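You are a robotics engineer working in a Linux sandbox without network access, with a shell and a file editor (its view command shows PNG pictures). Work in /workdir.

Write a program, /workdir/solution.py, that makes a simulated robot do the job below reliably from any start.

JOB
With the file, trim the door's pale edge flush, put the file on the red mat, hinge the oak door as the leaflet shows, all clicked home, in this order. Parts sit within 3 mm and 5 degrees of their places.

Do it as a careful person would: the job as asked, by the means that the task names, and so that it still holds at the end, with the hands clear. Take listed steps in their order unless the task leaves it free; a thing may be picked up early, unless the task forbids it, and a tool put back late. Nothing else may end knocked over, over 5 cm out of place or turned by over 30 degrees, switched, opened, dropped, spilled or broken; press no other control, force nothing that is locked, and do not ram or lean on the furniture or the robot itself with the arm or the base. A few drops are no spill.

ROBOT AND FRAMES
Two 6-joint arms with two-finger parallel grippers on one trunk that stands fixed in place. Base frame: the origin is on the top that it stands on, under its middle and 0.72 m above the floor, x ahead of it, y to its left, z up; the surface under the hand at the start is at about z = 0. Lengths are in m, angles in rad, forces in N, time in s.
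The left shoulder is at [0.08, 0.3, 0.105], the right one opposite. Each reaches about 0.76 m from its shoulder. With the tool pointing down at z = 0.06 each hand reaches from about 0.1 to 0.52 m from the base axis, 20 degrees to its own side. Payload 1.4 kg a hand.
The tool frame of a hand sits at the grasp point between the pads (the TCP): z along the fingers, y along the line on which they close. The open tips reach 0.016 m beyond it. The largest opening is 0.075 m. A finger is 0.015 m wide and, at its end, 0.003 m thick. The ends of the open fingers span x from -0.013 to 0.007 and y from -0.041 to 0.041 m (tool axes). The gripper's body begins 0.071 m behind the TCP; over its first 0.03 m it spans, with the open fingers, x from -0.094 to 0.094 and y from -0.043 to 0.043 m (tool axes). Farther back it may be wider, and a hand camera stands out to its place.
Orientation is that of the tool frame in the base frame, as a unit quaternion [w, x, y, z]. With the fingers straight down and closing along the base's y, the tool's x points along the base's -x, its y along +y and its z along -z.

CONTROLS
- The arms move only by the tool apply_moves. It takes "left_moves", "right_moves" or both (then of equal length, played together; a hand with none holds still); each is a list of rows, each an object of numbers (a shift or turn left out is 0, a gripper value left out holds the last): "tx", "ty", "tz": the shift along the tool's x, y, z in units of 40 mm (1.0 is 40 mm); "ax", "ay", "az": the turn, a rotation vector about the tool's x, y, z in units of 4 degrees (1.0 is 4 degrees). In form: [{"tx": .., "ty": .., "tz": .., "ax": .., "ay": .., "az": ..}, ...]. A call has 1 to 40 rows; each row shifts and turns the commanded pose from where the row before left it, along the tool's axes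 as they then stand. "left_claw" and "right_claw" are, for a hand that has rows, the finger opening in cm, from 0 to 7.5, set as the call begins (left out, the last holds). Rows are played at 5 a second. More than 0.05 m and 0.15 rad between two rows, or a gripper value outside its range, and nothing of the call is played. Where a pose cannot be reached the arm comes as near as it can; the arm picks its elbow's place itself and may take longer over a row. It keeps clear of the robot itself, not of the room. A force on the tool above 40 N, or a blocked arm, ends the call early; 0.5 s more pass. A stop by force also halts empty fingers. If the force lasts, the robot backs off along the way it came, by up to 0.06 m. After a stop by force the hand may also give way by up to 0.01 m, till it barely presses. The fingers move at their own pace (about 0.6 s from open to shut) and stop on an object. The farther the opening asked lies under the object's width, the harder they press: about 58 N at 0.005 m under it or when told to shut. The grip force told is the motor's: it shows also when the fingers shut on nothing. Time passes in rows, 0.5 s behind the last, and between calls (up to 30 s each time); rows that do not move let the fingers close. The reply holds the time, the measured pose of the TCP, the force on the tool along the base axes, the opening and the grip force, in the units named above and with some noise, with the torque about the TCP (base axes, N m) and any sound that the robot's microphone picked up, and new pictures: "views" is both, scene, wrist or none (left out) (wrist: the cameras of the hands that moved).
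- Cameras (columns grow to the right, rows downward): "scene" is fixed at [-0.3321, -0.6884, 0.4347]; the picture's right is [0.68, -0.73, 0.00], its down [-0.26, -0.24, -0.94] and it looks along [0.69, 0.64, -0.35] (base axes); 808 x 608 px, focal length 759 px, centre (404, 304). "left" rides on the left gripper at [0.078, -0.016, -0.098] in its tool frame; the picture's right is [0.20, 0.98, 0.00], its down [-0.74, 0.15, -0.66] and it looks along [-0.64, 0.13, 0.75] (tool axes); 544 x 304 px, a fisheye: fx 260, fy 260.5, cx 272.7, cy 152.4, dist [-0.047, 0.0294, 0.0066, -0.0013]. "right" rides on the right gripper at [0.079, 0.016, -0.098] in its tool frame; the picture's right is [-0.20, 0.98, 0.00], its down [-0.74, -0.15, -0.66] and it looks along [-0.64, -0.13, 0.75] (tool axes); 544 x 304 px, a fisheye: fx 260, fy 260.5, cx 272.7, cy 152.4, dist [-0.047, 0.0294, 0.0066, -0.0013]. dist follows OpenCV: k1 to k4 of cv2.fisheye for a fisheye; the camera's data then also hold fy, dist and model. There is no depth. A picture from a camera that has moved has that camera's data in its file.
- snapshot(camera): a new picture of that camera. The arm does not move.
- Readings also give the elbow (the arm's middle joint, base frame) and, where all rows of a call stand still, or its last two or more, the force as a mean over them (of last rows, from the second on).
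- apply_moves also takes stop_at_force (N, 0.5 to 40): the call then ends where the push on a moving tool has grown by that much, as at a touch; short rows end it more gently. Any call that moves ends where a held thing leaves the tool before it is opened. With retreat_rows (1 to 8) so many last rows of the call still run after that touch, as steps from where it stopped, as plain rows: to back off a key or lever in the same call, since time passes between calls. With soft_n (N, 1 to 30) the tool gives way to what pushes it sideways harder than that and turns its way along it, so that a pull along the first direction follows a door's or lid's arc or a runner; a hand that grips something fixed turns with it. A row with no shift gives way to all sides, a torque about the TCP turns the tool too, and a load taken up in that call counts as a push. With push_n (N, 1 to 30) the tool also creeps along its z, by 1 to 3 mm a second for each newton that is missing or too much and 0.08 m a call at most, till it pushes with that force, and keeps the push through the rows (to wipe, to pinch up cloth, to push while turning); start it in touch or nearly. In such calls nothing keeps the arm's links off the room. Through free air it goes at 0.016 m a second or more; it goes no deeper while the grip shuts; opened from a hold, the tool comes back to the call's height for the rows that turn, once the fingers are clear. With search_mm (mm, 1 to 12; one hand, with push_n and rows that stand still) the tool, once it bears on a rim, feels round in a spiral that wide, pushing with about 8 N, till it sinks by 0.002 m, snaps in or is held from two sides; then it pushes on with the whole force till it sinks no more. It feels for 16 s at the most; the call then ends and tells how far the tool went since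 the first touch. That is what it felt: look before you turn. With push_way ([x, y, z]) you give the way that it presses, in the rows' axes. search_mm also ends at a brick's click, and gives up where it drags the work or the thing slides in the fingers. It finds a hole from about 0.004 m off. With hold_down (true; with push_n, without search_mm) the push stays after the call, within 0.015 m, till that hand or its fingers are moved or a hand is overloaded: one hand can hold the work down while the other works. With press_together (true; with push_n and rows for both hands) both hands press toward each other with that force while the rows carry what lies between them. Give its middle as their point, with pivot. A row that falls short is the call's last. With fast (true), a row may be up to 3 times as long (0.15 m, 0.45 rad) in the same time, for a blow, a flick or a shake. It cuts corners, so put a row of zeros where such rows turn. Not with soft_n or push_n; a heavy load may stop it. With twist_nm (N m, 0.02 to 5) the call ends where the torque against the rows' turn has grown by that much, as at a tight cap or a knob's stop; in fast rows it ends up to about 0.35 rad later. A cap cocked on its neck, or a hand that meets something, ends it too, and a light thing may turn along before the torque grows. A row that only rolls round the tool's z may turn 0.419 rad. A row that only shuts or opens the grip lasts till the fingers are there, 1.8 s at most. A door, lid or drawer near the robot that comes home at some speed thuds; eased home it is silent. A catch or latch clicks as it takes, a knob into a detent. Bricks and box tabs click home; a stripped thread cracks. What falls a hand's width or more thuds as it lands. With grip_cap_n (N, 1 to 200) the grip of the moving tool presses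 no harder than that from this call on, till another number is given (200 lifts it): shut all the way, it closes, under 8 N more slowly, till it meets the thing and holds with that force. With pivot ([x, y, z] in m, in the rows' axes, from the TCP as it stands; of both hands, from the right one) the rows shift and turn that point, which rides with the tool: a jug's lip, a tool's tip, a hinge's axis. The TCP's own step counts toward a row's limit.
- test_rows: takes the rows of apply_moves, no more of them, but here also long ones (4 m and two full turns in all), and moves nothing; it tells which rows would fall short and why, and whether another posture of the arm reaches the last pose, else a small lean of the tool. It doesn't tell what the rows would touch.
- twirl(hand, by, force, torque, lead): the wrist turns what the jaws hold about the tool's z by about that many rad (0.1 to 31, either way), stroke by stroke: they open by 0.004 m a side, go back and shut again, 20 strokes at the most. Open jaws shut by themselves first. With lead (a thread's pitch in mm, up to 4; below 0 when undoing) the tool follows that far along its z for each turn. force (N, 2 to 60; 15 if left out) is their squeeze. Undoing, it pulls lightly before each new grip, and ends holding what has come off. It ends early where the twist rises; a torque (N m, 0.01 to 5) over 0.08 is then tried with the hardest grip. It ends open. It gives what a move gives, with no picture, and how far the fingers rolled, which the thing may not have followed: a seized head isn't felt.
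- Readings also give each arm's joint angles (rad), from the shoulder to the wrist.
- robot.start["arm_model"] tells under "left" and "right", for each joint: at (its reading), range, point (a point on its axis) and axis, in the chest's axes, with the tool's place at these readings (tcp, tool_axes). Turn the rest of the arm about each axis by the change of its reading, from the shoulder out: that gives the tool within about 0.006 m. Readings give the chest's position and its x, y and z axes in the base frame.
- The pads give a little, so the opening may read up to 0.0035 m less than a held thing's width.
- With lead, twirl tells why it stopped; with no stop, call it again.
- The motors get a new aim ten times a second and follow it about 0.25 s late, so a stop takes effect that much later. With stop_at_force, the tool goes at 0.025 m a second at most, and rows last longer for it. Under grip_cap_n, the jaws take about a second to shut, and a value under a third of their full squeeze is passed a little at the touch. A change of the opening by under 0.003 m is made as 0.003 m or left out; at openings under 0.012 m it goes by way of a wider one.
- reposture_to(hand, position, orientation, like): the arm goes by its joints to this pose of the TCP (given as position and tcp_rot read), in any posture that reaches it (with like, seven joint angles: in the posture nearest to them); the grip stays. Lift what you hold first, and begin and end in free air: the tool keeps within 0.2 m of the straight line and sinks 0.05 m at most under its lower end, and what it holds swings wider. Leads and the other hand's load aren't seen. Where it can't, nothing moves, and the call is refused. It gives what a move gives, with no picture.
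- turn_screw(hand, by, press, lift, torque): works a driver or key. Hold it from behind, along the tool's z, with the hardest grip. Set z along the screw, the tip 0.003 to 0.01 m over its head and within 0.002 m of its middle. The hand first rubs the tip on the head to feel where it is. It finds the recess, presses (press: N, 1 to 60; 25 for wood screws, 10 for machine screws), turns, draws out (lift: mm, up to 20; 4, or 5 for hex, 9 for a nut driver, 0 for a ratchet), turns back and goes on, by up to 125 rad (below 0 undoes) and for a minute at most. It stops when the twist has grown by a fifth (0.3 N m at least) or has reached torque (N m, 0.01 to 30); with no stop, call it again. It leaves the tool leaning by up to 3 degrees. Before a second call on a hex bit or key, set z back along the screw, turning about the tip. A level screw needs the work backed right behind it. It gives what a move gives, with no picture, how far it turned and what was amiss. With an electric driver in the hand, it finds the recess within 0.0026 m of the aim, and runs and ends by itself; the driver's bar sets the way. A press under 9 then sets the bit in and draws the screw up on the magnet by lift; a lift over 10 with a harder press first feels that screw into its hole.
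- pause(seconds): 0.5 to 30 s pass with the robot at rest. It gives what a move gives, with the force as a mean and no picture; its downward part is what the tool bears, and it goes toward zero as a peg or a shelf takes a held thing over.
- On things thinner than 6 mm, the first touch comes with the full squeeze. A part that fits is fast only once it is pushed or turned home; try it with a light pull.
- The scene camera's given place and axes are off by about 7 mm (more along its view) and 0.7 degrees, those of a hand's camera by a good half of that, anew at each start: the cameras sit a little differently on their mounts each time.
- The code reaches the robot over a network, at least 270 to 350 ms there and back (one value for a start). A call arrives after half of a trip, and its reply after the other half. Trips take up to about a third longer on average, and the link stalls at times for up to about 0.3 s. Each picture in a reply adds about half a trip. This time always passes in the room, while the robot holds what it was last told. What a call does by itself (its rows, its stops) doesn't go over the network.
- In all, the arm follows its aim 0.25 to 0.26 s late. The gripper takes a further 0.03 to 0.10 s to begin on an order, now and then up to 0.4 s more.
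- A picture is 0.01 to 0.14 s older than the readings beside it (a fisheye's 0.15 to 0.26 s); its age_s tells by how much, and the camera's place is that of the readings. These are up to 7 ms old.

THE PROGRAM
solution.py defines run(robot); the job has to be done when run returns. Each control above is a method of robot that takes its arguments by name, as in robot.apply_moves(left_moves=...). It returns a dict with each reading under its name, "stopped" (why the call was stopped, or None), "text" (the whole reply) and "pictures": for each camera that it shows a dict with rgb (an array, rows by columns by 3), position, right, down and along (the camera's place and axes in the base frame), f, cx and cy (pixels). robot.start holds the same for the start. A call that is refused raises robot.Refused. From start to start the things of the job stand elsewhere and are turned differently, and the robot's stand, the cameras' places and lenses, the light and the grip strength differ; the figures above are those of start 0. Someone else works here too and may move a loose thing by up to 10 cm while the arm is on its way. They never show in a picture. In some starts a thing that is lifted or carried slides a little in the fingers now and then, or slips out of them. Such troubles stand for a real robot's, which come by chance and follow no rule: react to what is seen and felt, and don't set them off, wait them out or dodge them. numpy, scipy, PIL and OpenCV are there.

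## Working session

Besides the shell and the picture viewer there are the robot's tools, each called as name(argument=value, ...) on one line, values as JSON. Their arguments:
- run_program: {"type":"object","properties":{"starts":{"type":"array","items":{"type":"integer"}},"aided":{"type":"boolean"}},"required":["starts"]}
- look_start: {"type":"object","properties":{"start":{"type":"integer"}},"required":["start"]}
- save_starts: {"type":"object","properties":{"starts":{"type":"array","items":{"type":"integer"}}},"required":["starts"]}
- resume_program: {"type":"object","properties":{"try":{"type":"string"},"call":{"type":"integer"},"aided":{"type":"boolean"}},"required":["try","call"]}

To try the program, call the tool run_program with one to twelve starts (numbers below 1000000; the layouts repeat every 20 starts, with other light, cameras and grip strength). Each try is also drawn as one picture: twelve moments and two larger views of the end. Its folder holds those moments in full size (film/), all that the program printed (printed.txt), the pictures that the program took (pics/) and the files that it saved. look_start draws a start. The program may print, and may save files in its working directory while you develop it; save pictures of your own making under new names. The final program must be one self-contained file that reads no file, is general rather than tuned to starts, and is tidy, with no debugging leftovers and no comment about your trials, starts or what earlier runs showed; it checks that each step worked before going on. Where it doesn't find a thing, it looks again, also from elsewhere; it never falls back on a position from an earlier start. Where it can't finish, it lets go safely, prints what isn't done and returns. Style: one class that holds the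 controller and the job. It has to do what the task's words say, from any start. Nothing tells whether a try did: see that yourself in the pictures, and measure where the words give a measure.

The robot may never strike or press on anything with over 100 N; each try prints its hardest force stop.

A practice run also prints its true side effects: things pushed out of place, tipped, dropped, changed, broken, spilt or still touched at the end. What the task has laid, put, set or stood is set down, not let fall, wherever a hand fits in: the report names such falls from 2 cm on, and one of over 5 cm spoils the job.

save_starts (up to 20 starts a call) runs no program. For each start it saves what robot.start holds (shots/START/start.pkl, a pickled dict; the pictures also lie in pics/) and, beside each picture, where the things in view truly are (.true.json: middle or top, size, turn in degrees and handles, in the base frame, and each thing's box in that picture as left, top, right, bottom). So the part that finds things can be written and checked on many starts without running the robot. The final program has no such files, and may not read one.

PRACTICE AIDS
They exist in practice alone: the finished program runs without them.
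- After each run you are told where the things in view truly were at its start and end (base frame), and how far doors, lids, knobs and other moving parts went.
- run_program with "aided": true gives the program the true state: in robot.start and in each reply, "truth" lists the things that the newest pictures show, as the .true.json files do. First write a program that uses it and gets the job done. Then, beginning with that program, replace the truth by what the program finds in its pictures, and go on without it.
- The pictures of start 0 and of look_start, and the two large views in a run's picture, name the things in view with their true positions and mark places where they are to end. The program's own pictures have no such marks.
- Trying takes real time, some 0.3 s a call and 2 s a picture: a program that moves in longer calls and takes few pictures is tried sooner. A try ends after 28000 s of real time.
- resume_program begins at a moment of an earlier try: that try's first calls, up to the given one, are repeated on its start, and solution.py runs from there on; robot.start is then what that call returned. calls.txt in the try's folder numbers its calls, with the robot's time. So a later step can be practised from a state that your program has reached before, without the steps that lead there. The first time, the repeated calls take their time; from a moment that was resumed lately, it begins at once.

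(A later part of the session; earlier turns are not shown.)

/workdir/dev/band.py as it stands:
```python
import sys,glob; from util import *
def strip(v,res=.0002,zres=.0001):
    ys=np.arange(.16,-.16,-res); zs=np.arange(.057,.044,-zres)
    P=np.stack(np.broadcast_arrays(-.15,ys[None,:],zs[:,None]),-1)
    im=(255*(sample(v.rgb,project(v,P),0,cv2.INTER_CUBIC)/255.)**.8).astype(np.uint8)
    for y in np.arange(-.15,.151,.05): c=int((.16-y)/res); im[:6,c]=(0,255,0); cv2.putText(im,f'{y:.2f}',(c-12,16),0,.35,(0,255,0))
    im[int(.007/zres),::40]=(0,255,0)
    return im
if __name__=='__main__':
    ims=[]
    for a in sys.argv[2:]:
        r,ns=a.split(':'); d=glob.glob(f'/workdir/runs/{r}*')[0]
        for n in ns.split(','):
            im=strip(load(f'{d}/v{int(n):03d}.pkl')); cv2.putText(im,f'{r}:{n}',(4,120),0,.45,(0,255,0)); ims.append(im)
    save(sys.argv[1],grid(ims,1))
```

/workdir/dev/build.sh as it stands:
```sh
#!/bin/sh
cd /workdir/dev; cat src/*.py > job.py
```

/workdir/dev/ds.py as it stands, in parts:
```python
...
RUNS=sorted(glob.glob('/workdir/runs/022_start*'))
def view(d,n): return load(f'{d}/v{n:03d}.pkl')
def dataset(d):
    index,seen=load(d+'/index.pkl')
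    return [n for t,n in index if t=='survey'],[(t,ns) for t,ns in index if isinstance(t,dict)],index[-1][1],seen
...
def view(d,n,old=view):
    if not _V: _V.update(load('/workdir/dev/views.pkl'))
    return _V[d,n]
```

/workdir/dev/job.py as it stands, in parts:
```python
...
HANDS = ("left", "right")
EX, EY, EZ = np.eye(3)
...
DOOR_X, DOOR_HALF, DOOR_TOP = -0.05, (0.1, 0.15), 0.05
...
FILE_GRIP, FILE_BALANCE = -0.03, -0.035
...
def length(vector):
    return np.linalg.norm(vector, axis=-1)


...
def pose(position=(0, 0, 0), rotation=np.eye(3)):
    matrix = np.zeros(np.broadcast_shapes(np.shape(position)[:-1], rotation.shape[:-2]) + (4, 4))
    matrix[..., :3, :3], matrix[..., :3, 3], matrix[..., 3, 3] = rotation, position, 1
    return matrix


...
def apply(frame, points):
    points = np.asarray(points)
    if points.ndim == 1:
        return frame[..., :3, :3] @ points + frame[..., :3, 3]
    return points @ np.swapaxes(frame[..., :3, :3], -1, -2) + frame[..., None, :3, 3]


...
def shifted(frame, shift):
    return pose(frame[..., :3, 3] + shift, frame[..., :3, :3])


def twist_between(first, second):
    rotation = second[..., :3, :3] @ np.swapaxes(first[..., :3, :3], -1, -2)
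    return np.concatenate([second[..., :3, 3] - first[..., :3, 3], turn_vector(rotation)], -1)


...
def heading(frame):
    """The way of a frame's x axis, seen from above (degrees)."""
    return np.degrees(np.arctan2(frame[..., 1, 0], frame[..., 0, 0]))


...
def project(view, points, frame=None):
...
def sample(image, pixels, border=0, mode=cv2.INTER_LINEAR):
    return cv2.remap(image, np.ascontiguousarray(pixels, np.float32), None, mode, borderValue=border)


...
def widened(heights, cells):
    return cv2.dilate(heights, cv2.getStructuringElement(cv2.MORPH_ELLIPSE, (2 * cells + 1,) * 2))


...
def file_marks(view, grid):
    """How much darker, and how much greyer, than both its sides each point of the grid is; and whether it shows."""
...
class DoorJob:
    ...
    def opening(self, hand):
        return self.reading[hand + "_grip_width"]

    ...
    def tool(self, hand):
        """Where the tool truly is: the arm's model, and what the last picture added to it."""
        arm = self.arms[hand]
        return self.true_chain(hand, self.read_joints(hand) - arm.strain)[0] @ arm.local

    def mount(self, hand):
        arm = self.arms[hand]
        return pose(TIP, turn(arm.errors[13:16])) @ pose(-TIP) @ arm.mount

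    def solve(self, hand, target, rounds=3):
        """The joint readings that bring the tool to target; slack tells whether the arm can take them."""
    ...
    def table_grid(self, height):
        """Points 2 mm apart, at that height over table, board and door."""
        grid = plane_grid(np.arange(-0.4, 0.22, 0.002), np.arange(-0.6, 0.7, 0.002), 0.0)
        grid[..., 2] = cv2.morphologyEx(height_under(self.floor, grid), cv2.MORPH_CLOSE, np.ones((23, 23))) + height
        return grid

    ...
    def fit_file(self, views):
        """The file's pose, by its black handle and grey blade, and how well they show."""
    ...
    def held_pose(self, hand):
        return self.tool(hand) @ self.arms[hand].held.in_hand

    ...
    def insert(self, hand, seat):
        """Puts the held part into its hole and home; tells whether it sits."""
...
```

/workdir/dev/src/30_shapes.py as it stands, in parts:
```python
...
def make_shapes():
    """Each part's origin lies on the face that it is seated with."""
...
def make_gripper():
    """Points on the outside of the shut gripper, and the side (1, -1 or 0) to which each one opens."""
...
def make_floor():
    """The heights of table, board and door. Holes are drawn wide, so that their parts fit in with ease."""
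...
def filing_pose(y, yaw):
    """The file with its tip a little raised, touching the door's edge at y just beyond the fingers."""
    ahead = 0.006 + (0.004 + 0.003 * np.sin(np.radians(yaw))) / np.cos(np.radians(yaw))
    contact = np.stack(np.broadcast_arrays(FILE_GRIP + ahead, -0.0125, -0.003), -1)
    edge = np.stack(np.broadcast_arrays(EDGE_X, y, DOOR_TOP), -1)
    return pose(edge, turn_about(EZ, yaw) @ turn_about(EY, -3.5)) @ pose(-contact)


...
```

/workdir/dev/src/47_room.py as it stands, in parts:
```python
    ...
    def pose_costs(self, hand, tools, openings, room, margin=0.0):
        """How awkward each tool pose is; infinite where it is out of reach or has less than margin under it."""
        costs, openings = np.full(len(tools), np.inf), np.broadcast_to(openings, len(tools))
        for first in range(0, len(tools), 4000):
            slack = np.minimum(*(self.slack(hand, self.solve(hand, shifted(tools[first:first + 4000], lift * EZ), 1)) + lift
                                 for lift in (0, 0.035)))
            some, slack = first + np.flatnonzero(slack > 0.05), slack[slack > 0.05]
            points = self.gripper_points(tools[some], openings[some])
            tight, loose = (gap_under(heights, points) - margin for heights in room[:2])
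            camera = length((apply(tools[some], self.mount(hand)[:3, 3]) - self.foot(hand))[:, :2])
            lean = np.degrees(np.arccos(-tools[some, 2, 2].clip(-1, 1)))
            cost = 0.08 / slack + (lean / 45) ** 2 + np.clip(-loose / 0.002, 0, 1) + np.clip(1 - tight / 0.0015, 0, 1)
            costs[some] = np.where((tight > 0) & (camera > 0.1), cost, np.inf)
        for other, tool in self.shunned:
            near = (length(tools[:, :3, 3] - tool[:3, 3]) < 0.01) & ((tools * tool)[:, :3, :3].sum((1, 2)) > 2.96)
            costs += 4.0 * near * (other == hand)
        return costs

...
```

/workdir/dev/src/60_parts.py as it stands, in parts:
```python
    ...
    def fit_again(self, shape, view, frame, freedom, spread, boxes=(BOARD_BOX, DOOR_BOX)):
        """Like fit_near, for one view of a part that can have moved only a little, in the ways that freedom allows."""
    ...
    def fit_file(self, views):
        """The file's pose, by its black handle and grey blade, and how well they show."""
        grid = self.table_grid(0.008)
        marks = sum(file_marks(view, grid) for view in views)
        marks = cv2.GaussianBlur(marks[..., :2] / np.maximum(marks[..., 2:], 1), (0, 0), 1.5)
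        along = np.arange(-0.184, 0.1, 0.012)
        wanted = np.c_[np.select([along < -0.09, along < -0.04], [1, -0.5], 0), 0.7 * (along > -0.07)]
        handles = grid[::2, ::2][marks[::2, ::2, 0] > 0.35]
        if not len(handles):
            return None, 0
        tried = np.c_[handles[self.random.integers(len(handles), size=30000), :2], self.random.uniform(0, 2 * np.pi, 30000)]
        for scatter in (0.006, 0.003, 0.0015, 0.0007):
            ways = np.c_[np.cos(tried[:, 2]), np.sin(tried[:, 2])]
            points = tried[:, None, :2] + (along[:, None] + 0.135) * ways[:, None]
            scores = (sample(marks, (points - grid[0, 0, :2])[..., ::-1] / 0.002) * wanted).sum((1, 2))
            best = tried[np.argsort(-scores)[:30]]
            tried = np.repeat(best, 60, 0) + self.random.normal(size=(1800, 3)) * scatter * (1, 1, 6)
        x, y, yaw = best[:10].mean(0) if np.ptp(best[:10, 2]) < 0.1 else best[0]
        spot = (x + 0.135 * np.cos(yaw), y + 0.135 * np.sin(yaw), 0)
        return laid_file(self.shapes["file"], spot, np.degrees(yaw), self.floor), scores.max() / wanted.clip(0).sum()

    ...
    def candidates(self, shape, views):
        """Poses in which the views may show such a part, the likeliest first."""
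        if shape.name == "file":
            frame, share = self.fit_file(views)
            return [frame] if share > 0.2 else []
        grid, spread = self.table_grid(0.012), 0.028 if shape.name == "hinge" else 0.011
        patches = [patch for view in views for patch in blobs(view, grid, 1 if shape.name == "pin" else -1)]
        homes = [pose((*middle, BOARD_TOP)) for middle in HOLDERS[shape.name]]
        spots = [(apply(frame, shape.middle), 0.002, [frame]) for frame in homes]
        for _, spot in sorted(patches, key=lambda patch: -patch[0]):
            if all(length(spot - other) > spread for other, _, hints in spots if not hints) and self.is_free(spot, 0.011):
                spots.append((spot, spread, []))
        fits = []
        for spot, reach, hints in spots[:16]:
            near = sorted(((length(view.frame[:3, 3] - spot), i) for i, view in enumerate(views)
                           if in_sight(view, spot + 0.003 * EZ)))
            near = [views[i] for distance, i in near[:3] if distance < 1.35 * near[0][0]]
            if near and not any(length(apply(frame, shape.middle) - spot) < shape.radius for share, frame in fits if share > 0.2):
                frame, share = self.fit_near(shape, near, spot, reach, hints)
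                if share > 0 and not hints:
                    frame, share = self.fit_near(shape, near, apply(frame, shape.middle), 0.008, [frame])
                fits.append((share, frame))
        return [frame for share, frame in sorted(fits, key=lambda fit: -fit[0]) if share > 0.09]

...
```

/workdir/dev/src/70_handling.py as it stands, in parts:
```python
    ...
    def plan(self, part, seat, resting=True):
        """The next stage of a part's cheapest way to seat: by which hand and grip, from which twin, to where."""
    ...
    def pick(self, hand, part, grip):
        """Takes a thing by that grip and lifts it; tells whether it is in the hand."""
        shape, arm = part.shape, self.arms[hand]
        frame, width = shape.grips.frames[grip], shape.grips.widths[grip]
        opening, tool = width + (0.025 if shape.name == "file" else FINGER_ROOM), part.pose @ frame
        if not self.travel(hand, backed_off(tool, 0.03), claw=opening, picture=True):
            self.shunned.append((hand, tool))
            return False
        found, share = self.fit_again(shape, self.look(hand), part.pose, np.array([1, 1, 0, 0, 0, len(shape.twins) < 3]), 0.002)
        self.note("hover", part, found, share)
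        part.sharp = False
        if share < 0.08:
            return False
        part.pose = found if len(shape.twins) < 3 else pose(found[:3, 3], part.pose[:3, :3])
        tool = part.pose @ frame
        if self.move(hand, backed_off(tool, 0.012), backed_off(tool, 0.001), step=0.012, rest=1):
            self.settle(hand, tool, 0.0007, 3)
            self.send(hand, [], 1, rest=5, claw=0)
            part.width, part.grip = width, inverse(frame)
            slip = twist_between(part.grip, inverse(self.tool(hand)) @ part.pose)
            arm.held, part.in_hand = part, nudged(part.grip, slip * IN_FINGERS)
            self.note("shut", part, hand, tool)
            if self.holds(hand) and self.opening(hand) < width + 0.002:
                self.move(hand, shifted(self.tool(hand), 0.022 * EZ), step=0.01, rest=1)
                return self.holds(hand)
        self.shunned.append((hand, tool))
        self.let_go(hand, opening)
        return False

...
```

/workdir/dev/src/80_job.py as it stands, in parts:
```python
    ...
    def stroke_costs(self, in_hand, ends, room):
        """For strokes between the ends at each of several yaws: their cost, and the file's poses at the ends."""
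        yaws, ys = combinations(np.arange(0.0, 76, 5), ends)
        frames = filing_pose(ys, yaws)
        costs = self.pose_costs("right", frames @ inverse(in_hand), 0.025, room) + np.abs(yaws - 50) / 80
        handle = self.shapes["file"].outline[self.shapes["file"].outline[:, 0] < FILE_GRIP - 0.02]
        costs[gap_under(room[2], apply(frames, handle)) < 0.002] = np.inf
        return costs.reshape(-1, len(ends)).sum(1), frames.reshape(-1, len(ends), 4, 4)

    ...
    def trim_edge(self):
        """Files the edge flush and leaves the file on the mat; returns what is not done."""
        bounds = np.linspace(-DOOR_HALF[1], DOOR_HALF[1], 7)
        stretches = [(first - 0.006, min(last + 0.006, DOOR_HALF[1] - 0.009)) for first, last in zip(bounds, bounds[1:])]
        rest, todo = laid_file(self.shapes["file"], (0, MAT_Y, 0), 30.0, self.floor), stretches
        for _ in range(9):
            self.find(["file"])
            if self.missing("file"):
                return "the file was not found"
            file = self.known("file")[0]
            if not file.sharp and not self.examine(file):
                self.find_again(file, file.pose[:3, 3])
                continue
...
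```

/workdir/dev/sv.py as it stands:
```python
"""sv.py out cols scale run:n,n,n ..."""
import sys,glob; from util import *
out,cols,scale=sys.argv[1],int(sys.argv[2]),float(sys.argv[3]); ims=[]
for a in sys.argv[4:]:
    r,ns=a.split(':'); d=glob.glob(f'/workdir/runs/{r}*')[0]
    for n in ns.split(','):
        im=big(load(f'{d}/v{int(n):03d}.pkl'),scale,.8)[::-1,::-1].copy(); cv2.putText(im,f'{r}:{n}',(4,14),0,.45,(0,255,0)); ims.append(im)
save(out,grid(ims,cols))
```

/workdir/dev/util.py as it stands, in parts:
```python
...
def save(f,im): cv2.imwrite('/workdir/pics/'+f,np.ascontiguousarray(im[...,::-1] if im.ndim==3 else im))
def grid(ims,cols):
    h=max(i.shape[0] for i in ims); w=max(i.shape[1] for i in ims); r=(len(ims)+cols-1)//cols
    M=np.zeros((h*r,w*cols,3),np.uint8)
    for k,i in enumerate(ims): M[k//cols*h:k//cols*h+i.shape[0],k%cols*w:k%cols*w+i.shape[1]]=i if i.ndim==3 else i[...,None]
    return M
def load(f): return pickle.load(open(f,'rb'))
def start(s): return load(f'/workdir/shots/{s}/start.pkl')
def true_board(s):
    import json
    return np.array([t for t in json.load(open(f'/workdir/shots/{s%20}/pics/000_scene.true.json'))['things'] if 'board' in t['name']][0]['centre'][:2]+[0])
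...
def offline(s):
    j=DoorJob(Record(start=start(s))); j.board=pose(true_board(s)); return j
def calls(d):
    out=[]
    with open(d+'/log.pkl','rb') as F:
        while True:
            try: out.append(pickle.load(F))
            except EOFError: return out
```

```bash
cd /workdir/dev; cat > sub.py <<'E'
def sub(f,a,b,n=1):
    f='/workdir/dev/src/'+f; s=open(f).read(); assert s.count(a)>=1,(f,a); open(f,'w').write(s.replace(a,b,n))
E
python - <<'E'
from sub import sub
sub('30_shapes.py','''    ahead = 0.006 + (0.004 + 0.003 * np.sin(np.radians(yaw))) / np.cos(np.radians(yaw))
    contact = np.stack(np.broadcast_arrays(FILE_GRIP + ahead, -0.0125, -0.003), -1)''','''    ahead = 0.006 + (0.004 + 0.003 * np.abs(np.sin(np.radians(yaw)))) / np.cos(np.radians(yaw))
    contact = np.stack(np.broadcast_arrays(FILE_GRIP + ahead, -0.0125 * np.sign(yaw), -0.003), -1)''')
sub('80_job.py','np.arange(0.0, 76, 5)','np.arange(-45.0, 76, 5)')
sub('80_job.py','''        bounds = np.linspace(-DOOR_HALF[1], DOOR_HALF[1], 7)
        stretches = [(first - 0.006, min(last + 0.006, DOOR_HALF[1] - 0.009)) for first, last in zip(bounds, bounds[1:])]
''','''        bounds = np.linspace(0.014 - DOOR_HALF[1], DOOR_HALF[1] - 0.014, 7)
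        stretches = [(first - 0.006, last + 0.006) for first, last in zip(bounds, bounds[1:])]
''')
sub('47_room.py','''            slack = np.minimum(*(self.slack(hand, self.solve(hand, shifted(tools[first:first + 4000], lift * EZ), 1)) + lift
                                 for lift in (0, 0.035)))
            some, slack = first + np.flatnonzero(slack > 0.05), slack[slack > 0.05]
''','''            joints, raised = (self.solve(hand, shifted(tools[first:first + 4000], lift * EZ), 1) for lift in (0, 0.03))
            slack = np.minimum(self.slack(hand, joints), self.slack(hand, raised) + 0.03)
            some, roll, slack = first + np.flatnonzero(slack > 0.05), joints[slack > 0.05, 5], slack[slack > 0.05]
''')
sub('47_room.py','''            cost = 0.08 / slack + (lean / 45) ** 2 + np.clip(-loose / 0.002, 0, 1) + np.clip(1 - tight / 0.0015, 0, 1)
''','''            cost = 0.06 / slack + (lean / 45) ** 2 + 0.15 * roll ** 2
            cost += np.clip(-loose / 0.002, 0, 1) + np.clip(1 - tight / 0.0015, 0, 1)
''')
E
sh build.sh
cat > exp.py <<'E'
import os, time, glob
from util import *
class Spy:
    """counts calls, keeps replies"""
    def __init__(s,robot,n=0): s.r=robot; s.start=robot.start; s.Refused=robot.Refused; s.n=n; s.job=None; s.last=robot.start; s.truth=robot.start.get('truth') or []
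    def __getattr__(s,name):
        f=getattr(s.r,name)
        def g(**k):
            o=f(**k); s.n+=1; s.last=o
            with open('log.pkl','ab') as F: pickle.dump((s.n,name,k,{a:b for a,b in o.items() if a!='pictures'}),F)
            if 'truth' in o and o.get('pictures'): s.truth=o['truth']
            odd=[l[:170] for l in o['text'].split('\n') if 'heard' in l or 'out of reach' in l]
            if o.get('stopped') or odd: say(s.n,'!!',(o.get('stopped') or '')[:170],*odd)
            return o
        return g
def say(*a):
    with open('trace.txt','a') as F: print(*a,file=F)
def mm(v,k=1): return np.round(np.asarray(v)*1e3,k).tolist() if k else np.round(np.asarray(v)*1e3).astype(int).tolist()
def tw(a,b): return np.round(twist_between(a,b)*[1e3,1e3,1e3,57.3,57.3,57.3],1).tolist()
def tilt(F): return np.degrees(np.arccos(np.clip(F[2,2],-1,1)))
def tp(T): return 'y%.0f p%.0f s%.0f'%(np.degrees(np.arctan2(-T[0,1],T[1,1])),np.degrees(np.arcsin(-T[2,0])),np.degrees(np.arcsin(T[2,1])))
def ps(F): return '%s t%.0f h%.0f'%(mm(F[:3,3],0),tilt(F),heading(F))
class Exp(DoorJob):
    def __init__(s,robot,resume=None):
        if resume:
            s.__dict__.update(load(resume)); n=s.robot; s.robot=Spy(robot,n[0]); s.robot.start=n[1]; s.nv=1000; s.reading=robot.start
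            s.shapes,s.floor,s.gripper=make_shapes(),make_floor(),make_gripper()
            for p in s.parts: p.shape=s.shapes[p.shape.name]
        else:
            super().__init__(Spy(robot)); s.nv=0
            s.num=int(os.getcwd().split('start')[1].split('_')[0]); s.origin=true_board(s.num)
    def checkpoint(s,name):
        d=dict(s.__dict__); d['robot']=(s.robot.n,s.robot.start)
        for k in ('shapes','floor','gripper'): d.pop(k)
        pickle.dump(d,open(f'ck_{name}.pkl','wb')); say('checkpoint',name,'call',s.robot.n)
    def look(s,hand,*a,**k):
        v=super().look(hand,*a,**k); s.nv+=1
        d=Record(**{k:x for k,x in vars(v).items() if k not in('smooth','blocked','gripper')}); d.truth=s.robot.truth; d.origin=s.origin; d.opening=s.opening(hand); d.call=s.robot.n
        d.mount=s.mount(hand); h=s.arms[hand].held; d.held=h and (h.shape.name,h.in_hand); d.parts=[(p.shape.name,p.pose,p.seated) for p in s.parts if p is not h]
        pickle.dump(d,open(f'v{s.nv:03d}.pkl','wb')); s.last=v
        if v.agree<.45 or length(v.twist[:3])>.003: say(s.robot.n,f'   look v{s.nv} agree {v.agree:.2f} twist',mm(v.twist[:3]))
        return v
    def vs(s,shape,F):
        L=[t for t in s.robot.truth if t['name'].split()[-1]==shape.name and 'goal' not in t['name']]
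        if not L or F is None: return 'no truth'
        c=apply(F,shape.corners); c=(c.min(0)+c.max(0))/2 if 0 else apply(F,shape.middle)
        t=min(L,key=lambda t:length(np.array(t['centre'])-s.origin-c))
        return 'err %s t%s y%s'%(mm(c+s.origin-t['centre']),t['tilt'],t['yaw'])
    def note(s,what,*a):
        n=s.robot.n
        if what in('examine','hover'): p,F,sh=a; say(n,f'v{s.nv}',what,p.shape.name,F is not None and ps(F),'share %.2f'%sh,s.vs(p.shape,F),*(['moved',tw(p.pose,F)] if what=='hover' else []))
        elif what=='in hand':
            p,F,sh=a; h=[h for h in HANDS if s.arms[h].held is p][0]; d=tw(p.in_hand,F)
            say(n,f'v{s.nv}',' in hand',d[0::2],'share %.2f'%sh,'agree %.2f'%s.last.agree,ps(s.tool(h)@F),s.vs(p.shape,s.tool(h)@F))
        elif what=='shut': p,h,T=a; say(n,' shut miss',tw(T,s.tool(h)),'w',s.opening(h))
        elif what in('shake','push','stroked'):
            h,F=(a[0],a[1]) if what!='stroked' else ('right',a[0]); say(n,'  ',what,*a[2:],tw(F,s.held_pose(h)),'F',s.reading[h+'_force'],'w',s.opening(h))
        elif what=='plan':
            p,q=a; G=p.shape.grips.frames[q.grip]; s.checkpoint(f'p{n}')
            say(n,'PLAN',p.shape.name,ps(p.pose),'c %.1f'%q.cost,q.hand,'g',q.grip//90,tp(p.pose@q.twin@G),'->',ps(q.target),tp(q.target@G),'final' if q.final else 'stage')
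        elif what=='ridges': say(n,'ridges',np.round(a[0][::5]*100).astype(int).tolist())
        else: say(n,'  ',what,*[np.round(x,3) if not isinstance(x,str) else x for x in a])
    def trim_edge(s):
        s.checkpoint('trim'); return super().trim_edge()
    def hinge_door(s):
        s.checkpoint('hinge'); return super().hinge_door()
E
cat > ../solution.py <<'E'
import sys; sys.path.insert(0,'/workdir/dev')
from exp import *
def run(robot):
    Exp(robot).run()
E
export OMP_NUM_THREADS=1 OPENBLAS_NUM_THREADS=1; cat > t23.py <<'E'
from ds import *
from exp import ps
import time
for d in RUNS:
    j=offline(int(d[-3:])%20); V=[view(d,n) for n in dataset(d)[2][:2]]
    for v in V: v.smooth=cv2.GaussianBlur(v.rgb.astype(np.float32),(0,0),.7)
    t=time.time(); out=[]
    for vs in (V,V[:1],V[1:],[view(d,n) for n in dataset(d)[0][:3]]):
        for v in vs: v.smooth=cv2.GaussianBlur(v.rgb.astype(np.float32),(0,0),.7)
        F,sh=j.fit_file(vs); out.append('%s %.2f'%(F is not None and ps(F),sh))
    print(d[-3:],' | '.join(out),'%.1f'%(time.time()-t))
E
python t23.py
```

```text
100 [5, -301, 29] t2 h34 0.82 | [5, -308, 29] t2 h32 0.69 | [26, -287, 29] t2 h28 0.47 | [-72, 234, 25] t2 h-180 0.36 0.9
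105 [30, -287, 29] t2 h28 0.70 | [50, -274, 28] t2 h29 0.74 | [31, -288, 29] t2 h28 0.63 | [-60, 239, 26] t2 h178 0.26 0.9
107 [59, -270, 28] t2 h29 0.67 | [61, -267, 28] t2 h30 0.70 | [43, -278, 28] t2 h25 0.40 | [-66, 241, 26] t2 h178 0.32 0.9
110 [57, -271, 28] t2 h29 0.75 | [44, -278, 29] t2 h29 0.74 | [60, -270, 28] t2 h29 0.72 | [144, 158, 40] t11 h1 0.20 0.9
112 [7, -299, 29] t2 h29 0.92 | [8, -301, 29] t2 h28 0.95 | [5, -305, 29] t2 h27 0.73 | [-75, 235, 26] t2 h-161 0.30 0.9
113 [5, -299, 29] t2 h30 0.90 | [7, -302, 29] t2 h28 0.95 | [6, -307, 29] t2 h27 0.74 | [-54, 239, 26] t2 h-161 0.34 0.8
114 [6, -301, 29] t2 h28 0.93 | [7, -302, 29] t2 h28 0.93 | [0, -312, 29] t2 h31 0.79 | [-61, 333, 26] t2 h160 0.31 0.8
116 [26, -284, 29] t2 h30 0.77 | [28, -285, 29] t2 h29 0.85 | [9, -302, 29] t2 h28 0.59 | [-132, 255, 46] t8 h81 0.24 0.8
117 [6, -298, 29] t2 h29 0.91 | [7, -301, 29] t2 h28 0.94 | [0, -312, 29] t2 h31 0.76 | [-201, 425, 15] t4 h96 0.28 0.9
119 [7, -301, 29] t2 h28 0.94 | [8, -302, 29] t2 h28 0.94 | [0, -312, 29] t2 h31 0.77 | [-220, 157, 39] t11 h180 0.30 0.9
```

```bash
cd /workdir/dev; export OMP_NUM_THREADS=1 OPENBLAS_NUM_THREADS=1; cat > t24.py <<'E'
from ds import *
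ims=[]
for d in [RUNS[i] for i in (0,1,3,4)]:
    j=offline(int(d[-3:])%20); g=j.table_grid(.008)[80:310,50:250]
    for n in dataset(d)[2][:2]:
        v=view(d,n); v.smooth=cv2.GaussianBlur(v.rgb.astype(np.float32),(0,0),.7)
        m=file_marks(v,g); ims+= [sample(v.rgb,project(v,g)),np.uint8(m*(255,255,60))]
save('b.png',cv2.resize(grid(ims,8),None,fx=1.0,fy=1.0))
E
python t24.py
```

```text
(no output)
```

View /workdir/pics/b.png

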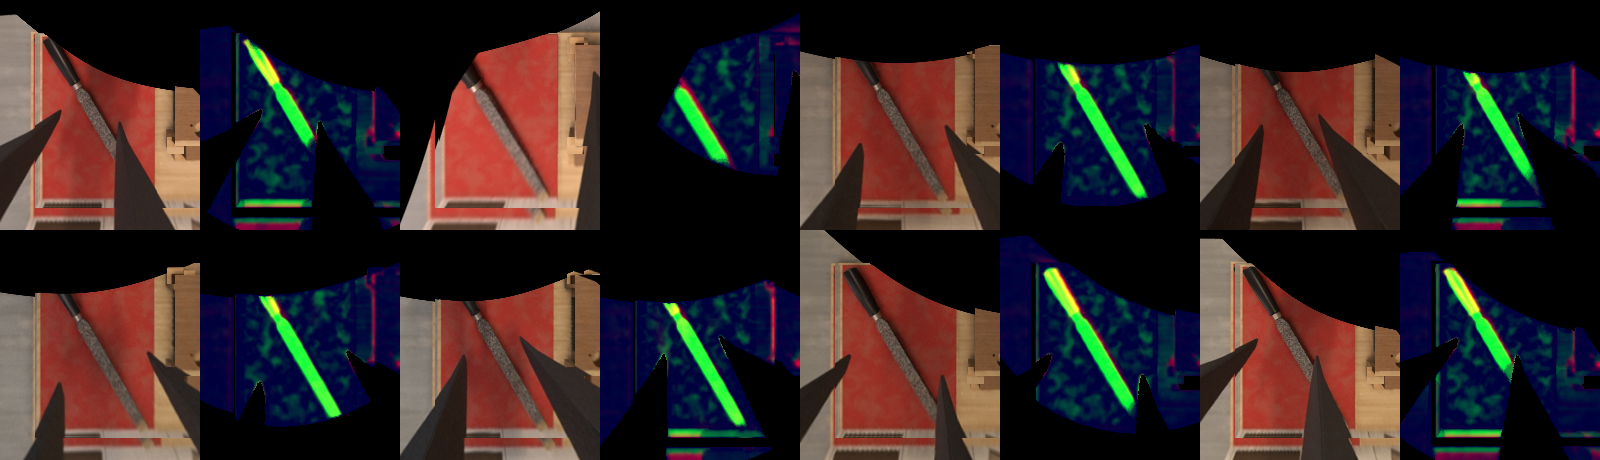

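```bash
cd /workdir/dev; export OMP_NUM_THREADS=1 OPENBLAS_NUM_THREADS=1; python - <<'E'
from sub import sub
sub('60_parts.py','''        marks = cv2.GaussianBlur(marks[..., :2] / np.maximum(marks[..., 2:], 1), (0, 0), 1.5)
        along = np.arange(-0.184, 0.1, 0.012)
        wanted = np.c_[np.select([along < -0.09, along < -0.04], [1, -0.5], 0), 0.7 * (along > -0.07)]
        handles = grid[::2, ::2][marks[::2, ::2, 0] > 0.35]
''','''        marks = cv2.GaussianBlur((marks[..., :2] - 0.35 * marks[..., 2:]) / np.maximum(marks[..., 2:], 1), (0, 0), 2.5)
        along = np.arange(-0.182, 0.16, 0.008)
        wanted = np.c_[np.select([along < -0.086, along < -0.06], [1, -2], -0.1), 0.6 * (along > -0.07)]
        handles = grid[::2, ::2][widened(marks[..., 0], 15)[::2, ::2] > 0.1]
''')
sub('60_parts.py','''        x, y, yaw = best[:10].mean(0) if np.ptp(best[:10, 2]) < 0.1 else best[0]
''','''        x, y, yaw = best[0]
''')
sub('60_parts.py','scores.max() / wanted.clip(0).sum()','scores.max() / wanted.clip(0).sum() / 0.65')
sub('60_parts.py','''30000), :2], self.random.uniform(0, 2 * np.pi, 30000)]''','''32000), :2], self.random.uniform(0, 2 * np.pi, 32000)]''')
sub('60_parts.py','''best = tried[np.argsort(-scores)[:30]]
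            tried = np.repeat(best, 60, 0) + self.random.normal(size=(1800, 3)) * scatter * (1, 1, 6)''','''best = tried[np.argsort(-scores)[:40]]
            tried = np.repeat(best, 200, 0) + self.random.normal(size=(8000, 3)) * scatter * (1, 1, 6)''')
sub('60_parts.py','(0.006, 0.003, 0.0015, 0.0007)','(0.012, 0.006, 0.003, 0.0015, 0.0007)')
E
sh build.sh; python t23.py
```

```text
100 [6, -303, 29] t1 h33 0.64 | [6, -302, 29] t2 h33 0.56 | [8, -304, 29] t2 h34 0.51 | [224, 237, 21] t5 h1 0.14 1.5
105 [7, -300, 29] t2 h29 0.64 | [12, -297, 29] t2 h29 0.75 | [-32, -329, 29] t2 h33 0.62 | [-90, 241, 25] t3 h178 0.12 1.3
107 [8, -301, 29] t2 h30 0.68 | [8, -301, 29] t2 h30 0.70 | [29, -289, 29] t2 h32 0.47 | [-92, 242, 25] t3 h178 0.15 1.3
110 [8, -300, 29] t2 h29 0.68 | [8, -300, 29] t2 h29 0.70 | [7, -303, 29] t2 h31 0.63 | [239, 101, 16] t4 h70 0.08 1.2
112 [4, -303, 29] t2 h29 0.82 | [5, -302, 29] t2 h29 0.86 | [5, -305, 29] t2 h28 0.61 | [196, 284, 21] t5 h0 0.15 1.2
113 [3, -304, 29] t2 h29 0.83 | [3, -304, 29] t2 h29 0.89 | [6, -306, 29] t2 h28 0.62 | [159, 295, 23] t4 h34 0.13 1.2
114 [3, -305, 29] t2 h31 0.80 | [4, -304, 29] t2 h29 0.79 | [3, -306, 29] t2 h31 0.67 | [77, 135, 49] t8 h-8 0.11 1.1
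116 [9, -298, 29] t2 h30 0.69 | [9, -299, 29] t2 h29 0.80 | [6, -301, 29] t2 h30 0.46 | [-343, -215, 9] t2 h-63 0.11 1.1
117 [3, -305, 29] t2 h31 0.78 | [3, -306, 29] t2 h31 0.81 | [4, -306, 29] t2 h31 0.62 | [-211, 404, 21] t5 h-167 0.13 1.3
119 [4, -303, 29] t1 h29 0.82 | [5, -302, 29] t2 h29 0.82 | [3, -306, 29] t2 h32 0.66 | [-211, 138, 43] t12 h-173 0.14 1.2
```

```bash
cd /workdir/dev; python - <<'E'
from sub import sub
sub('60_parts.py','return [frame] if share > 0.2 else []','return [frame] if share > 0.18 else []')
sub('70_handling.py','''        found, share = self.fit_again(shape, self.look(hand), part.pose, np.array([1, 1, 0, 0, 0, len(shape.twins) < 3]), 0.002)
''','''        freedom = np.array([1, 1, 0, 0, 0, len(shape.twins) < 3])
        found, share = self.fit_again(shape, self.look(hand), part.pose, freedom, 0.002 + shape.radius / 60)
''')
E
sh build.sh
```

```text
(no output)
```

run_program(starts=[26,24], aided=true)

```text
start 26: the program ran to its end; ended at 384 s after 86 calls; force stops 0; side effects: none; picture: runs/023_start26/film.png
truly, at the start (base frame, m): file middle [0.369, -0.275, 0.028], turned 30.0 degrees; small oak door middle [0.319, 0.03, 0.041], turned -90.0 degrees; red mat top [0.369, -0.275, 0.021], turned -90.0 degrees; cup hinge middle [0.275, 0.265, 0.023], turned -90.0 degrees; cup hinge middle [0.275, 0.365, 0.023], turned -90.0 degrees; expanding pin middle [0.369, 0.24, 0.017], turned -90.0 degrees; expanding pin middle [0.369, 0.285, 0.017], turned -90.0 degrees; arm cover middle [0.444, 0.265, 0.019], turned -90.0 degrees; expanding pin middle [0.369, 0.33, 0.017], turned -90.0 degrees; expanding pin middle [0.369, 0.375, 0.017], turned -90.0 degrees; arm cover middle [0.444, 0.315,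 0.019], turned -90.0 degrees; press leaflet middle [0.644, 0.255, 0.133], turned -90.0 degrees; hinge leaflet middle [0.644, -0.195, 0.133], turned -90.0 degrees; door job board middle [0.369, 0.03, 0.021], turned -90.0 degrees
truly, at the end (base frame, m): file middle [0.128, 0.033, 0.007], turned 82.0 degrees; small oak door middle [0.32, 0.03, 0.041], turned -90.0 degrees; red mat top [0.369, -0.275, 0.021], turned -90.0 degrees; cup hinge middle [0.275, 0.265, 0.023], turned -90.0 degrees; cup hinge middle [0.275, 0.365, 0.023], turned -90.0 degrees; expanding pin middle [0.369, 0.24, 0.017], turned -90.0 degrees; expanding pin middle [0.369, 0.285, 0.017], turned -90.0 degrees; arm cover middle [0.444, 0.265, 0.019], turned -90.0 degrees; expanding pin middle [0.369, 0.33, 0.017], turned -90.0 degrees; expanding pin middle [0.369, 0.375, 0.017], turned -90.0 degrees; arm cover middle [0.444, 0.315, 0.019], turned -90.0 degrees; press leaflet middle [0.644, 0.255, 0.133], turned -90.0 degrees; door job board middle [0.369, 0.03, 0.021], turned -90.0 degrees
Not done: the edge is not flush all along, so the door is not hinged.

start 24: the program ran to its end; ended at 197 s after 51 calls; force stops 0; side effects: none; picture: runs/023_start24/film.png
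truly, at the start (base frame, m): file middle [0.369, -0.275, 0.028], turned 30.0 degrees; small oak door middle [0.319, 0.03, 0.041], turned -90.0 degrees; red mat top [0.369, -0.275, 0.021], turned -90.0 degrees; cup hinge middle [0.275, 0.265, 0.023], turned -90.0 degrees; cup hinge middle [0.275, 0.365, 0.023], turned -90.0 degrees; expanding pin middle [0.369, 0.24, 0.017], turned -90.0 degrees; expanding pin middle [0.259, 0.508, 0.006], turned 177.0 degrees; arm cover middle [0.444, 0.265, 0.019], turned -90.0 degrees; expanding pin middle [0.181, 0.47, 0.011], turned -90.0 degrees; expanding pin middle [0.136, 0.253, 0.006], turned 108.0 degrees; arm cover middle [0.444, 0.315, 0.019], turned -90.0 degrees; press leaflet middle [0.644, 0.255, 0.133], turned -90.0 degrees; hinge leaflet middle [0.644, -0.195, 0.133], turned -90.0 degrees; door job board middle [0.369, 0.03, 0.021], turned -90.0 degrees
truly, at the end (base frame, m): file middle [0.369, -0.275, 0.028], turned 30.0 degrees; small oak door middle [0.319, 0.03, 0.041], turned -90.0 degrees; red mat top [0.369, -0.275, 0.021], turned -90.0 degrees; cup hinge middle [0.275, 0.265, 0.023], turned -90.0 degrees; cup hinge middle [0.275, 0.365, 0.023], turned -90.0 degrees; expanding pin middle [0.369, 0.24, 0.017], turned -90.0 degrees; expanding pin middle [0.259, 0.508, 0.006], turned 177.0 degrees; arm cover middle [0.444, 0.265, 0.019], turned -90.0 degrees; arm cover middle [0.444, 0.315, 0.019], turned -90.0 degrees; door job board middle [0.369, 0.03, 0.021], turned -90.0 degrees; hinge leaflet middle [0.644, -0.195, 0.133], turned -90.0 degrees
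Not done: the edge is not flush all along, so the door is not hinged.
```

```bash
cd /workdir/runs; cat 023_start26/trace.txt | cut -c1-200; echo; cat 023_start24/trace.txt | cut -c1-200
```

```text
2    look v1 agree 0.91 twist [5.4, 21.6, -0.8]
7    look v5 agree 0.88 twist [7.3, -1.4, 0.0]
20 v16 examine hinge [-119, 234, 17] t0 h0 share 0.30 err [0.5, -0.6, -0.0] t0 y-90.0
22 v18 examine hinge [-119, 335, 18] t0 h0 share 0.28 err [-0.2, -0.3, 0.5] t0 y-90.0
24 v20 examine pin [0, 210, 17] t0 h112 share 0.24 err [0.4, -0.3, -0.8] t0 y-90.0
26 v22 examine pin [0, 300, 17] t0 h-154 share 0.27 err [0.3, -0.5, -1.0] t0 y-90.0
28 v24 examine pin [0, 345, 18] t0 h119 share 0.28 err [0.3, -0.5, -0.4] t0 y-90.0
30 v26 examine pin [1, 255, 17] t0 h130 share 0.26 err [0.6, -0.4, -1.0] t0 y-90.0
32 v28 examine cover [74, 285, 19] t0 h-180 share 0.51 err [-0.6, -0.1, 0.3] t0 y-90.0
34 v30 examine cover [74, 235, 19] t0 h-180 share 0.52 err [-0.7, -0.2, 0.4] t0 y-90.0
checkpoint trim call 34
38 v33 examine file [8, -300, 29] t2 h30 share 0.86 err [8.4, 5.0, 1.2] t1 y30.0
39 v34 hover file [7, -301, 29] t2 h30 share 0.08 err [7.4, 3.6, 1.2] t1 y30.0 moved [-1.1, -1.4, 0.0, 0.0, 0.0, 0.3]
41 v36 examine file [8, -303, 29] t2 h28 share 0.72 err [7.9, 2.2, 1.2] t1 y30.0
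42 v37 hover file [5, -303, 29] t1 h30 share 0.08 err [4.7, 2.2, 1.2] t1 y30.0 moved [-3.3, 0.0, 0.0, -0.0, 0.0, 1.6]
47  shut miss [0.6, 0.7, 0.3, 0.0, -0.2, 0.0] w 0.0223
48    stretch [-0.14 -0.09] 50.0 0.94
49 v38  in hand [-0.1, 0.1, 0.0] share -0.05 agree 0.87 [-150, -125, 68] t3 h50 err [2.9, 4.6, 2.0] t1 y51.0
51 !!  right hand out of reach, approached as far as the arm can: row 10 (row 10: the arm would meet the robot's body; short by 0.013 m and 0.0 rad)
52    stretch [-0.1  -0.04] 50.0 0.922
53 v39  in hand [0.1, -0.1, -0.0] share -0.04 agree 0.81 [-150, -95, 54] t3 h50 err [3.4, 2.9, -2.0] t8 y52.0
54 v40  in hand [0.1, 0.0, -0.0] share -0.04 agree 0.82 [-151, -94, 57] t3 h51 err [2.9, 3.8, -2.0] t9 y53.0
55 v41  in hand [0.2, 0.0, -0.0] share -0.04 agree 0.84 [-156, -86, 63] t1 h49 err [3.9, 3.5, -2.1] t10 y50.0
58    stroked [-17.4, -1.7, -7.0, -0.8, 3.9, 1.3] F [-1.3, 3.0, 6.3] w 0.0224
60    stroked [-16.9, -3.7, -7.2, -1.1, 3.8, 0.8] F [-1.6, 2.0, 5.8] w 0.0224
61    stretch [-0.05  0.01] 50.0 0.918
62 v42  in hand [0.1, 0.0, 0.0] share -0.05 agree 0.80 [-156, -33, 67] t3 h50 err [3.1, 4.9, -2.0] t19 y50.0
63 v43  in hand [0.1, 0.1, 0.0] share -0.05 agree 0.79 [-155, -34, 67] t3 h50 err [3.8, 4.4, -2.1] t19 y50.0
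64 v44  in hand [0.1, 0.0, -0.0] share -0.05 agree 0.79 [-151, -34, 67] t3 h50 err [3.6, 4.5, -1.7] t19 y51.0
67    stroked [-8.4, -1.5, -1.5, -0.7, 1.3, 0.9] F [-3.0, 1.5, 7.1] w 0.0223
69    stroked [-7.4, -4.2, -2.2, -1.3, 1.1, 0.4] F [-1.5, 2.2, 4.5] w 0.0223
70    stretch [-0.01  0.05] 50.0 0.927
71 !! stopped in row 3 (right hand): the held thing left the tool; the commanded pose is now the measured one
80 v49 examine file [-239, 3, 9] t2 h81 share 0.29 err [1.6, 0.1, 1.7] t1 y82.0
83 ridges [-15, -23, -25, -21, -16, -17, -16, -24, -17, -25, -24, -23, -13, -8, -10, -12, -11, -11, -2, -4, 0, 3, 30, 30, 30, 31, 31, 30, 32]

2    look v1 agree 0.93 twist [-1.7, -7.2, 3.0]
7    look v5 agree 0.89 twist [-8.8, -1.2, 2.7]
12 !!  right hand out of reach, approached as far as the arm can: row 25 (row 25: the arm would meet the other arm; short by 0.021 m and 0.052 rad)
13 !!  left hand out of reach, approached as far as the arm can: row 2 (row 2: the arm would meet the other arm; short by 0.022 m and 0.07 rad)
14 !!  right hand out of reach, approached as far as the arm can: row 2 (row 2: the arm would meet the other arm; short by 0.032 m and 0.122 rad)
16 !!  right hand out of reach, approached as far as the arm can: row 22 (row 22: the arm would meet the other arm; short by 0.023 m and 0.052 rad)
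18 !!  right hand out of reach, approached as far as the arm can: row 22 (row 22: the arm would meet the other arm; short by 0.022 m and 0.035 rad)
20 !!  right hand out of reach, approached as far as the arm can: row 23 (row 23: the arm would meet the other arm; short by 0.004 m and 0.0 rad)
21 !!  right hand out of reach, approached as far as the arm can: row 3 (row 3: the arm would meet the other arm; short by 0.01 m and 0.07 rad)
21 v9 examine hinge False share 0.00 no truth
22 !!  right hand out of reach, approached as far as the arm can: row 2 (row 2: the arm would meet the other arm; short by 0.009 m and 0.052 rad)
23 !!  right hand out of reach, approached as far as the arm can: row 2 (row 2: the arm would meet the other arm; short by 0.008 m and 0.087 rad)
24 v9 examine hinge False share 0.00 no truth
25 !!  right hand out of reach, approached as far as the arm can: row 22 (row 22: the arm would meet the other arm; short by 0.021 m and 0.017 rad)
26 !!  right hand out of reach, approached as far as the arm can: row 2 (row 2: the arm would meet the other arm; short by 0.003 m and 0.07 rad)
27 v9 examine pin False share 0.00 no truth
29 v11 examine pin [-140, -176, 24] t62 h18 share -0.04 err [-138.7, -385.2, 6.9] t0 y-90.0
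30 !!  right hand out of reach, approached as far as the arm can: row 4 (row 4: the arm would meet the other arm; short by 0.004 m and 0.052 rad)
31 !!  right hand out of reach, approached as far as the arm can: row 2 (row 2: the arm would meet the other arm; short by 0.015 m and 0.07 rad)
32 v11 examine pin False share 0.00 no truth
33 !!  right hand out of reach, approached as far as the arm can: row 20 (row 20: the arm would meet the other arm; short by 0.016 m and 0.017 rad)
34 !!  right hand out of reach, approached as far as the arm can: row 2 (row 2: the arm would meet the other arm; short by 0.011 m and 0.087 rad)
34 v11 examine pin False share 0.00 no truth
36 !!  right hand out of reach, approached as far as the arm can: row 25 (row 25: the arm would meet the other arm; short by 0.021 m and 0.017 rad)
37 !!  right hand out of reach, approached as far as the arm can: row 2 (row 2: the arm would meet the other arm; short by 0.006 m and 0.087 rad)
37 v11 examine cover False share 0.00 no truth
38 !!  right hand out of reach, approached as far as the arm can: row 2 (row 2: the arm would meet the other arm; short by 0.013 m and 0.017 rad)
39 !!  right hand out of reach, approached as far as the arm can: row 2 (row 2: the arm would meet the other arm; short by 0.01 m and 0.087 rad)
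40 !!  right hand out of reach, approached as far as the arm can: row 2 (row 2: the arm would meet the other arm; short by 0.007 m and 0.0 rad)
41 !!  right hand out of reach, approached as far as the arm can: row 2 (row 2: the arm would meet the other arm; short by 0.029 m and 0.035 rad)
41 v11 examine cover False share 0.00 no truth
42 !!  right hand out of reach, approached as far as the arm can: row 2 (row 2: the arm would meet the other arm; short by 0.03 m and 0.035 rad)
43 !!  right hand out of reach, approached as far as the arm can: row 2 (row 2: the arm would meet the other arm; short by 0.029 m and 0.035 rad)
44 !!  right hand out of reach, approached as far as the arm can: row 3 (row 3: the arm would meet the other arm; short by 0.006 m and 0.017 rad)
45 !!  right hand out of reach, approached as far as the arm can: row 2 (row 2: the arm would meet the other arm; short by 0.007 m and 0.052 rad)
45 v11 examine cover False share 0.00 no truth
46 !!  right hand out of reach, approached as far as the arm can: row 6 (row 6: the arm would meet the other arm; short by 0.009 m and 0.017 rad)
47 !!  right hand out of reach, approached as far as the arm can: row 2 (row 2: the arm would meet the other arm; short by 0.012 m and 0.087 rad)
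48 !!  right hand out of reach, approached as far as the arm can: row 19 (row 19: joint 4 at its end (1 is at the shoulder); short by 0.022 m and 0.035 rad)
49 v11 examine cover False share 0.00 no truth
checkpoint trim call 49
51 v13 examine file [6, -302, 29] t2 h29 share 0.66 err [6.3, 3.1, 1.2] t1 y30.0
```

View /workdir/runs/023_start26/film.png

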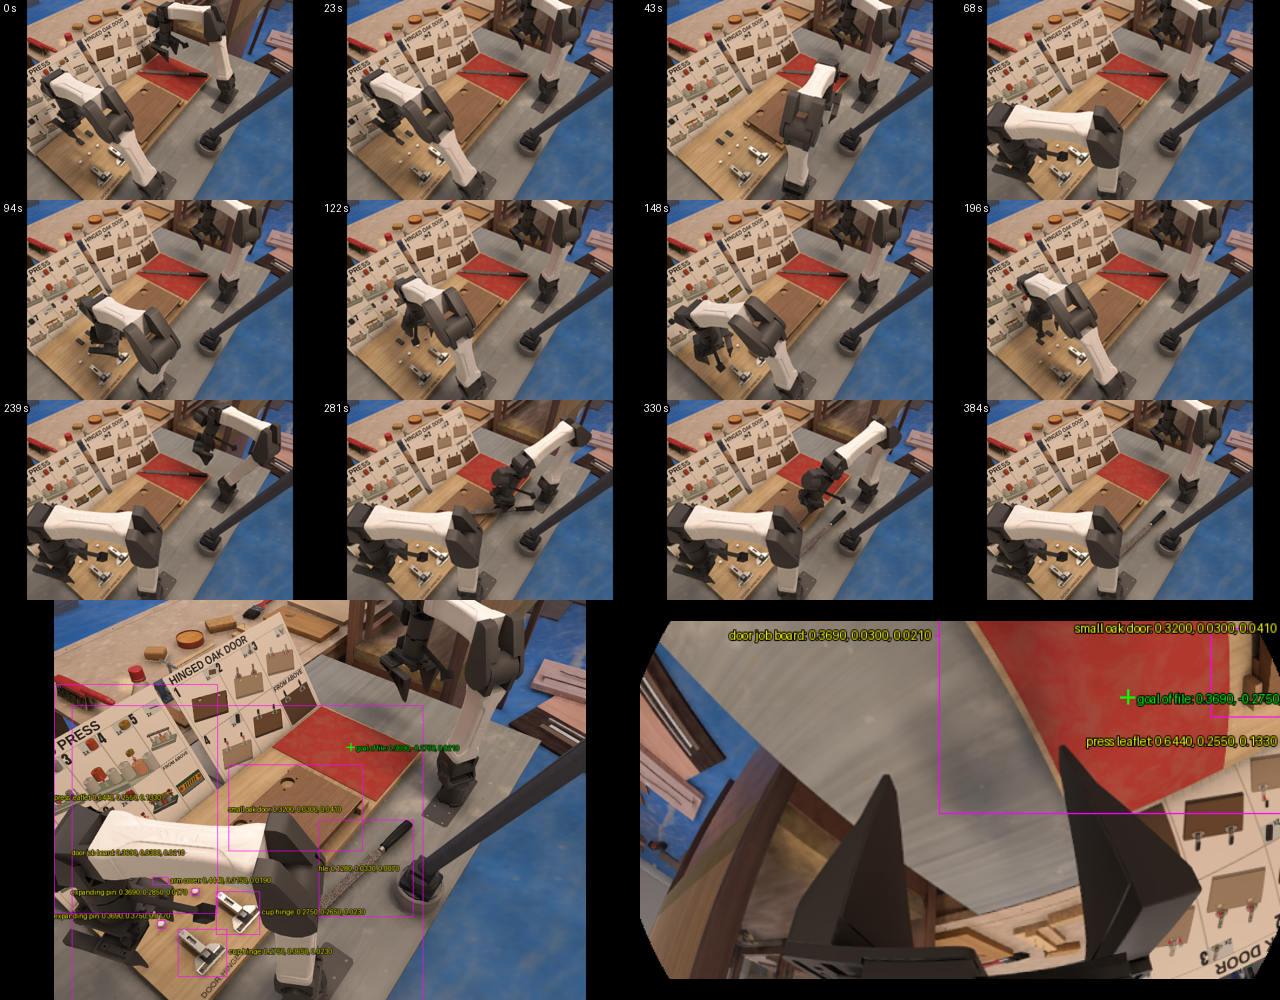

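```bash
cd /workdir/dev; export OMP_NUM_THREADS=1; python - <<'E'
from util import *
for n,name,k,o in calls('../runs/023_start26'):
    if n in (51,71): print(o['text'][:1500]); print([a for a in o if a!='text'])
E
python band.py b.png 023_start26:50,51,52; python sv.py a.png 3 0.95 023_start26:34,37,38,42,50,51
```

```text
time: 261.1
left_position: [0.2665, 0.4202, 0.1782]
left_tcp_rot: [0.047, -0.181, 0.982, 0.008]
left_force: [0.1, 0.2, 0.6]
left_ft_torque: [-0.01, 0.02, 0.02]
left_grip_width: 0.075
left_gripper_force: 0.1
left_joint angles: [-0.511, -0.026, 0.0, 1.628, 1.447, 1.555, -0.147]
left_elbow: [0.071, 0.3062, 0.369]
right_position: [0.1999, -0.0961, 0.0571]
right_tcp_rot: [0.213, -0.406, 0.88, 0.127]
right_force: [0.5, 5.2, 7.3]
right_ft_torque: [0.04, -0.11, 0.1]
right_grip_width: 0.0224
right_gripper_force: 50.8
right_joint angles: [0.946, -0.367, 0.0, 2.429, 0.576, 1.559, 0.084]
right_elbow: [0.0159, -0.36, 0.3518]
right hand out of reach, approached as far as the arm can: row 10 (row 10: the arm would meet the robot's body; short by 0.013 m and 0.0 rad)
right joints allow a turn about the tool's z of: [2.094, 0.0]
chest position: [-0.0, -0.0001, 0.1049]
chest axes: [[1.0, 0.0, 0.0], [0.0, 1.0, 0.0], [0.0, 0.0, 1.0]]
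['stopped', 'time', 'left_position', 'left_tcp_rot', 'left_force', 'left_ft_torque', 'left_grip_width', 'left_gripper_force', 'left_joint angles', 'left_elbow', 'right_position', 'right_tcp_rot', 'right_force', 'right_ft_torque', 'right_grip_width', 'right_gripper_force', 'right_joint angles', 'right_elbow', 'right hand out of reach, approached as far as the arm can', "right joints allow a turn about the tool's z of", 'chest position', 'chest axes', 'truth']
time: 328.2
left_position: [0.2659, 0.42, 0.1779]
left_tcp_rot: [0.047, -0.181, 0.982, 0.007]
left_force: [0.1, -1.3, 0.2]
left_ft_torque: [-0.03, -0.02, 0.01]
left_grip_width: 0.075
left_gripper_force: 0.0
left_joint angles: [-0.513, -0.028, 0.0, 1.63, 1.447, 1.553, -0.148]
left_elbow: [0.071, 0.3062, 0.369]
right_position: [0.1976, -0.0072, 0.0928]
right_tcp_rot: [0.203, -0.417, 0.878, 0.116]
right_force: [0.0, 0.1, 0.5]
right_ft_torque: [-0.04, 0.02, 0.02]
right_grip_width: 0.0
right_gripper_force: 35.6
right_joint angles: [1.141, -0.058, 0.0, 2.035, 0.696, 1.653, 0.236]
right_elbow: [0.0619, -0.296, 0.369]
right joints allow a turn about the tool's z of: [1.92, -2.443]
chest position: [-0.0, -0.0001, 0.1049]
chest axes: [[1.0, 0.0, 0.0], [0.0, 1.0, 0.0], [0.0, 0.0, 1.0]]
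stopped in row 3 (right hand): the held thing left the tool; the commanded pose is now the measured one
['stopped', 'time', 'left_position', 'left_tcp_rot', 'left_force', 'left_ft_torque', 'left_grip_width', 'left_gripper_force', 'left_joint angles', 'left_elbow', 'right_position', 'right_tcp_rot', 'right_force', 'right_ft_torque', 'right_grip_width', 'right_gripper_force', 'right_joint angles', 'right_elbow', "right joints allow a turn about the tool's z of", 'chest position', 'chest axes', 'stopped in row 3 (right hand)', 'truth']
```

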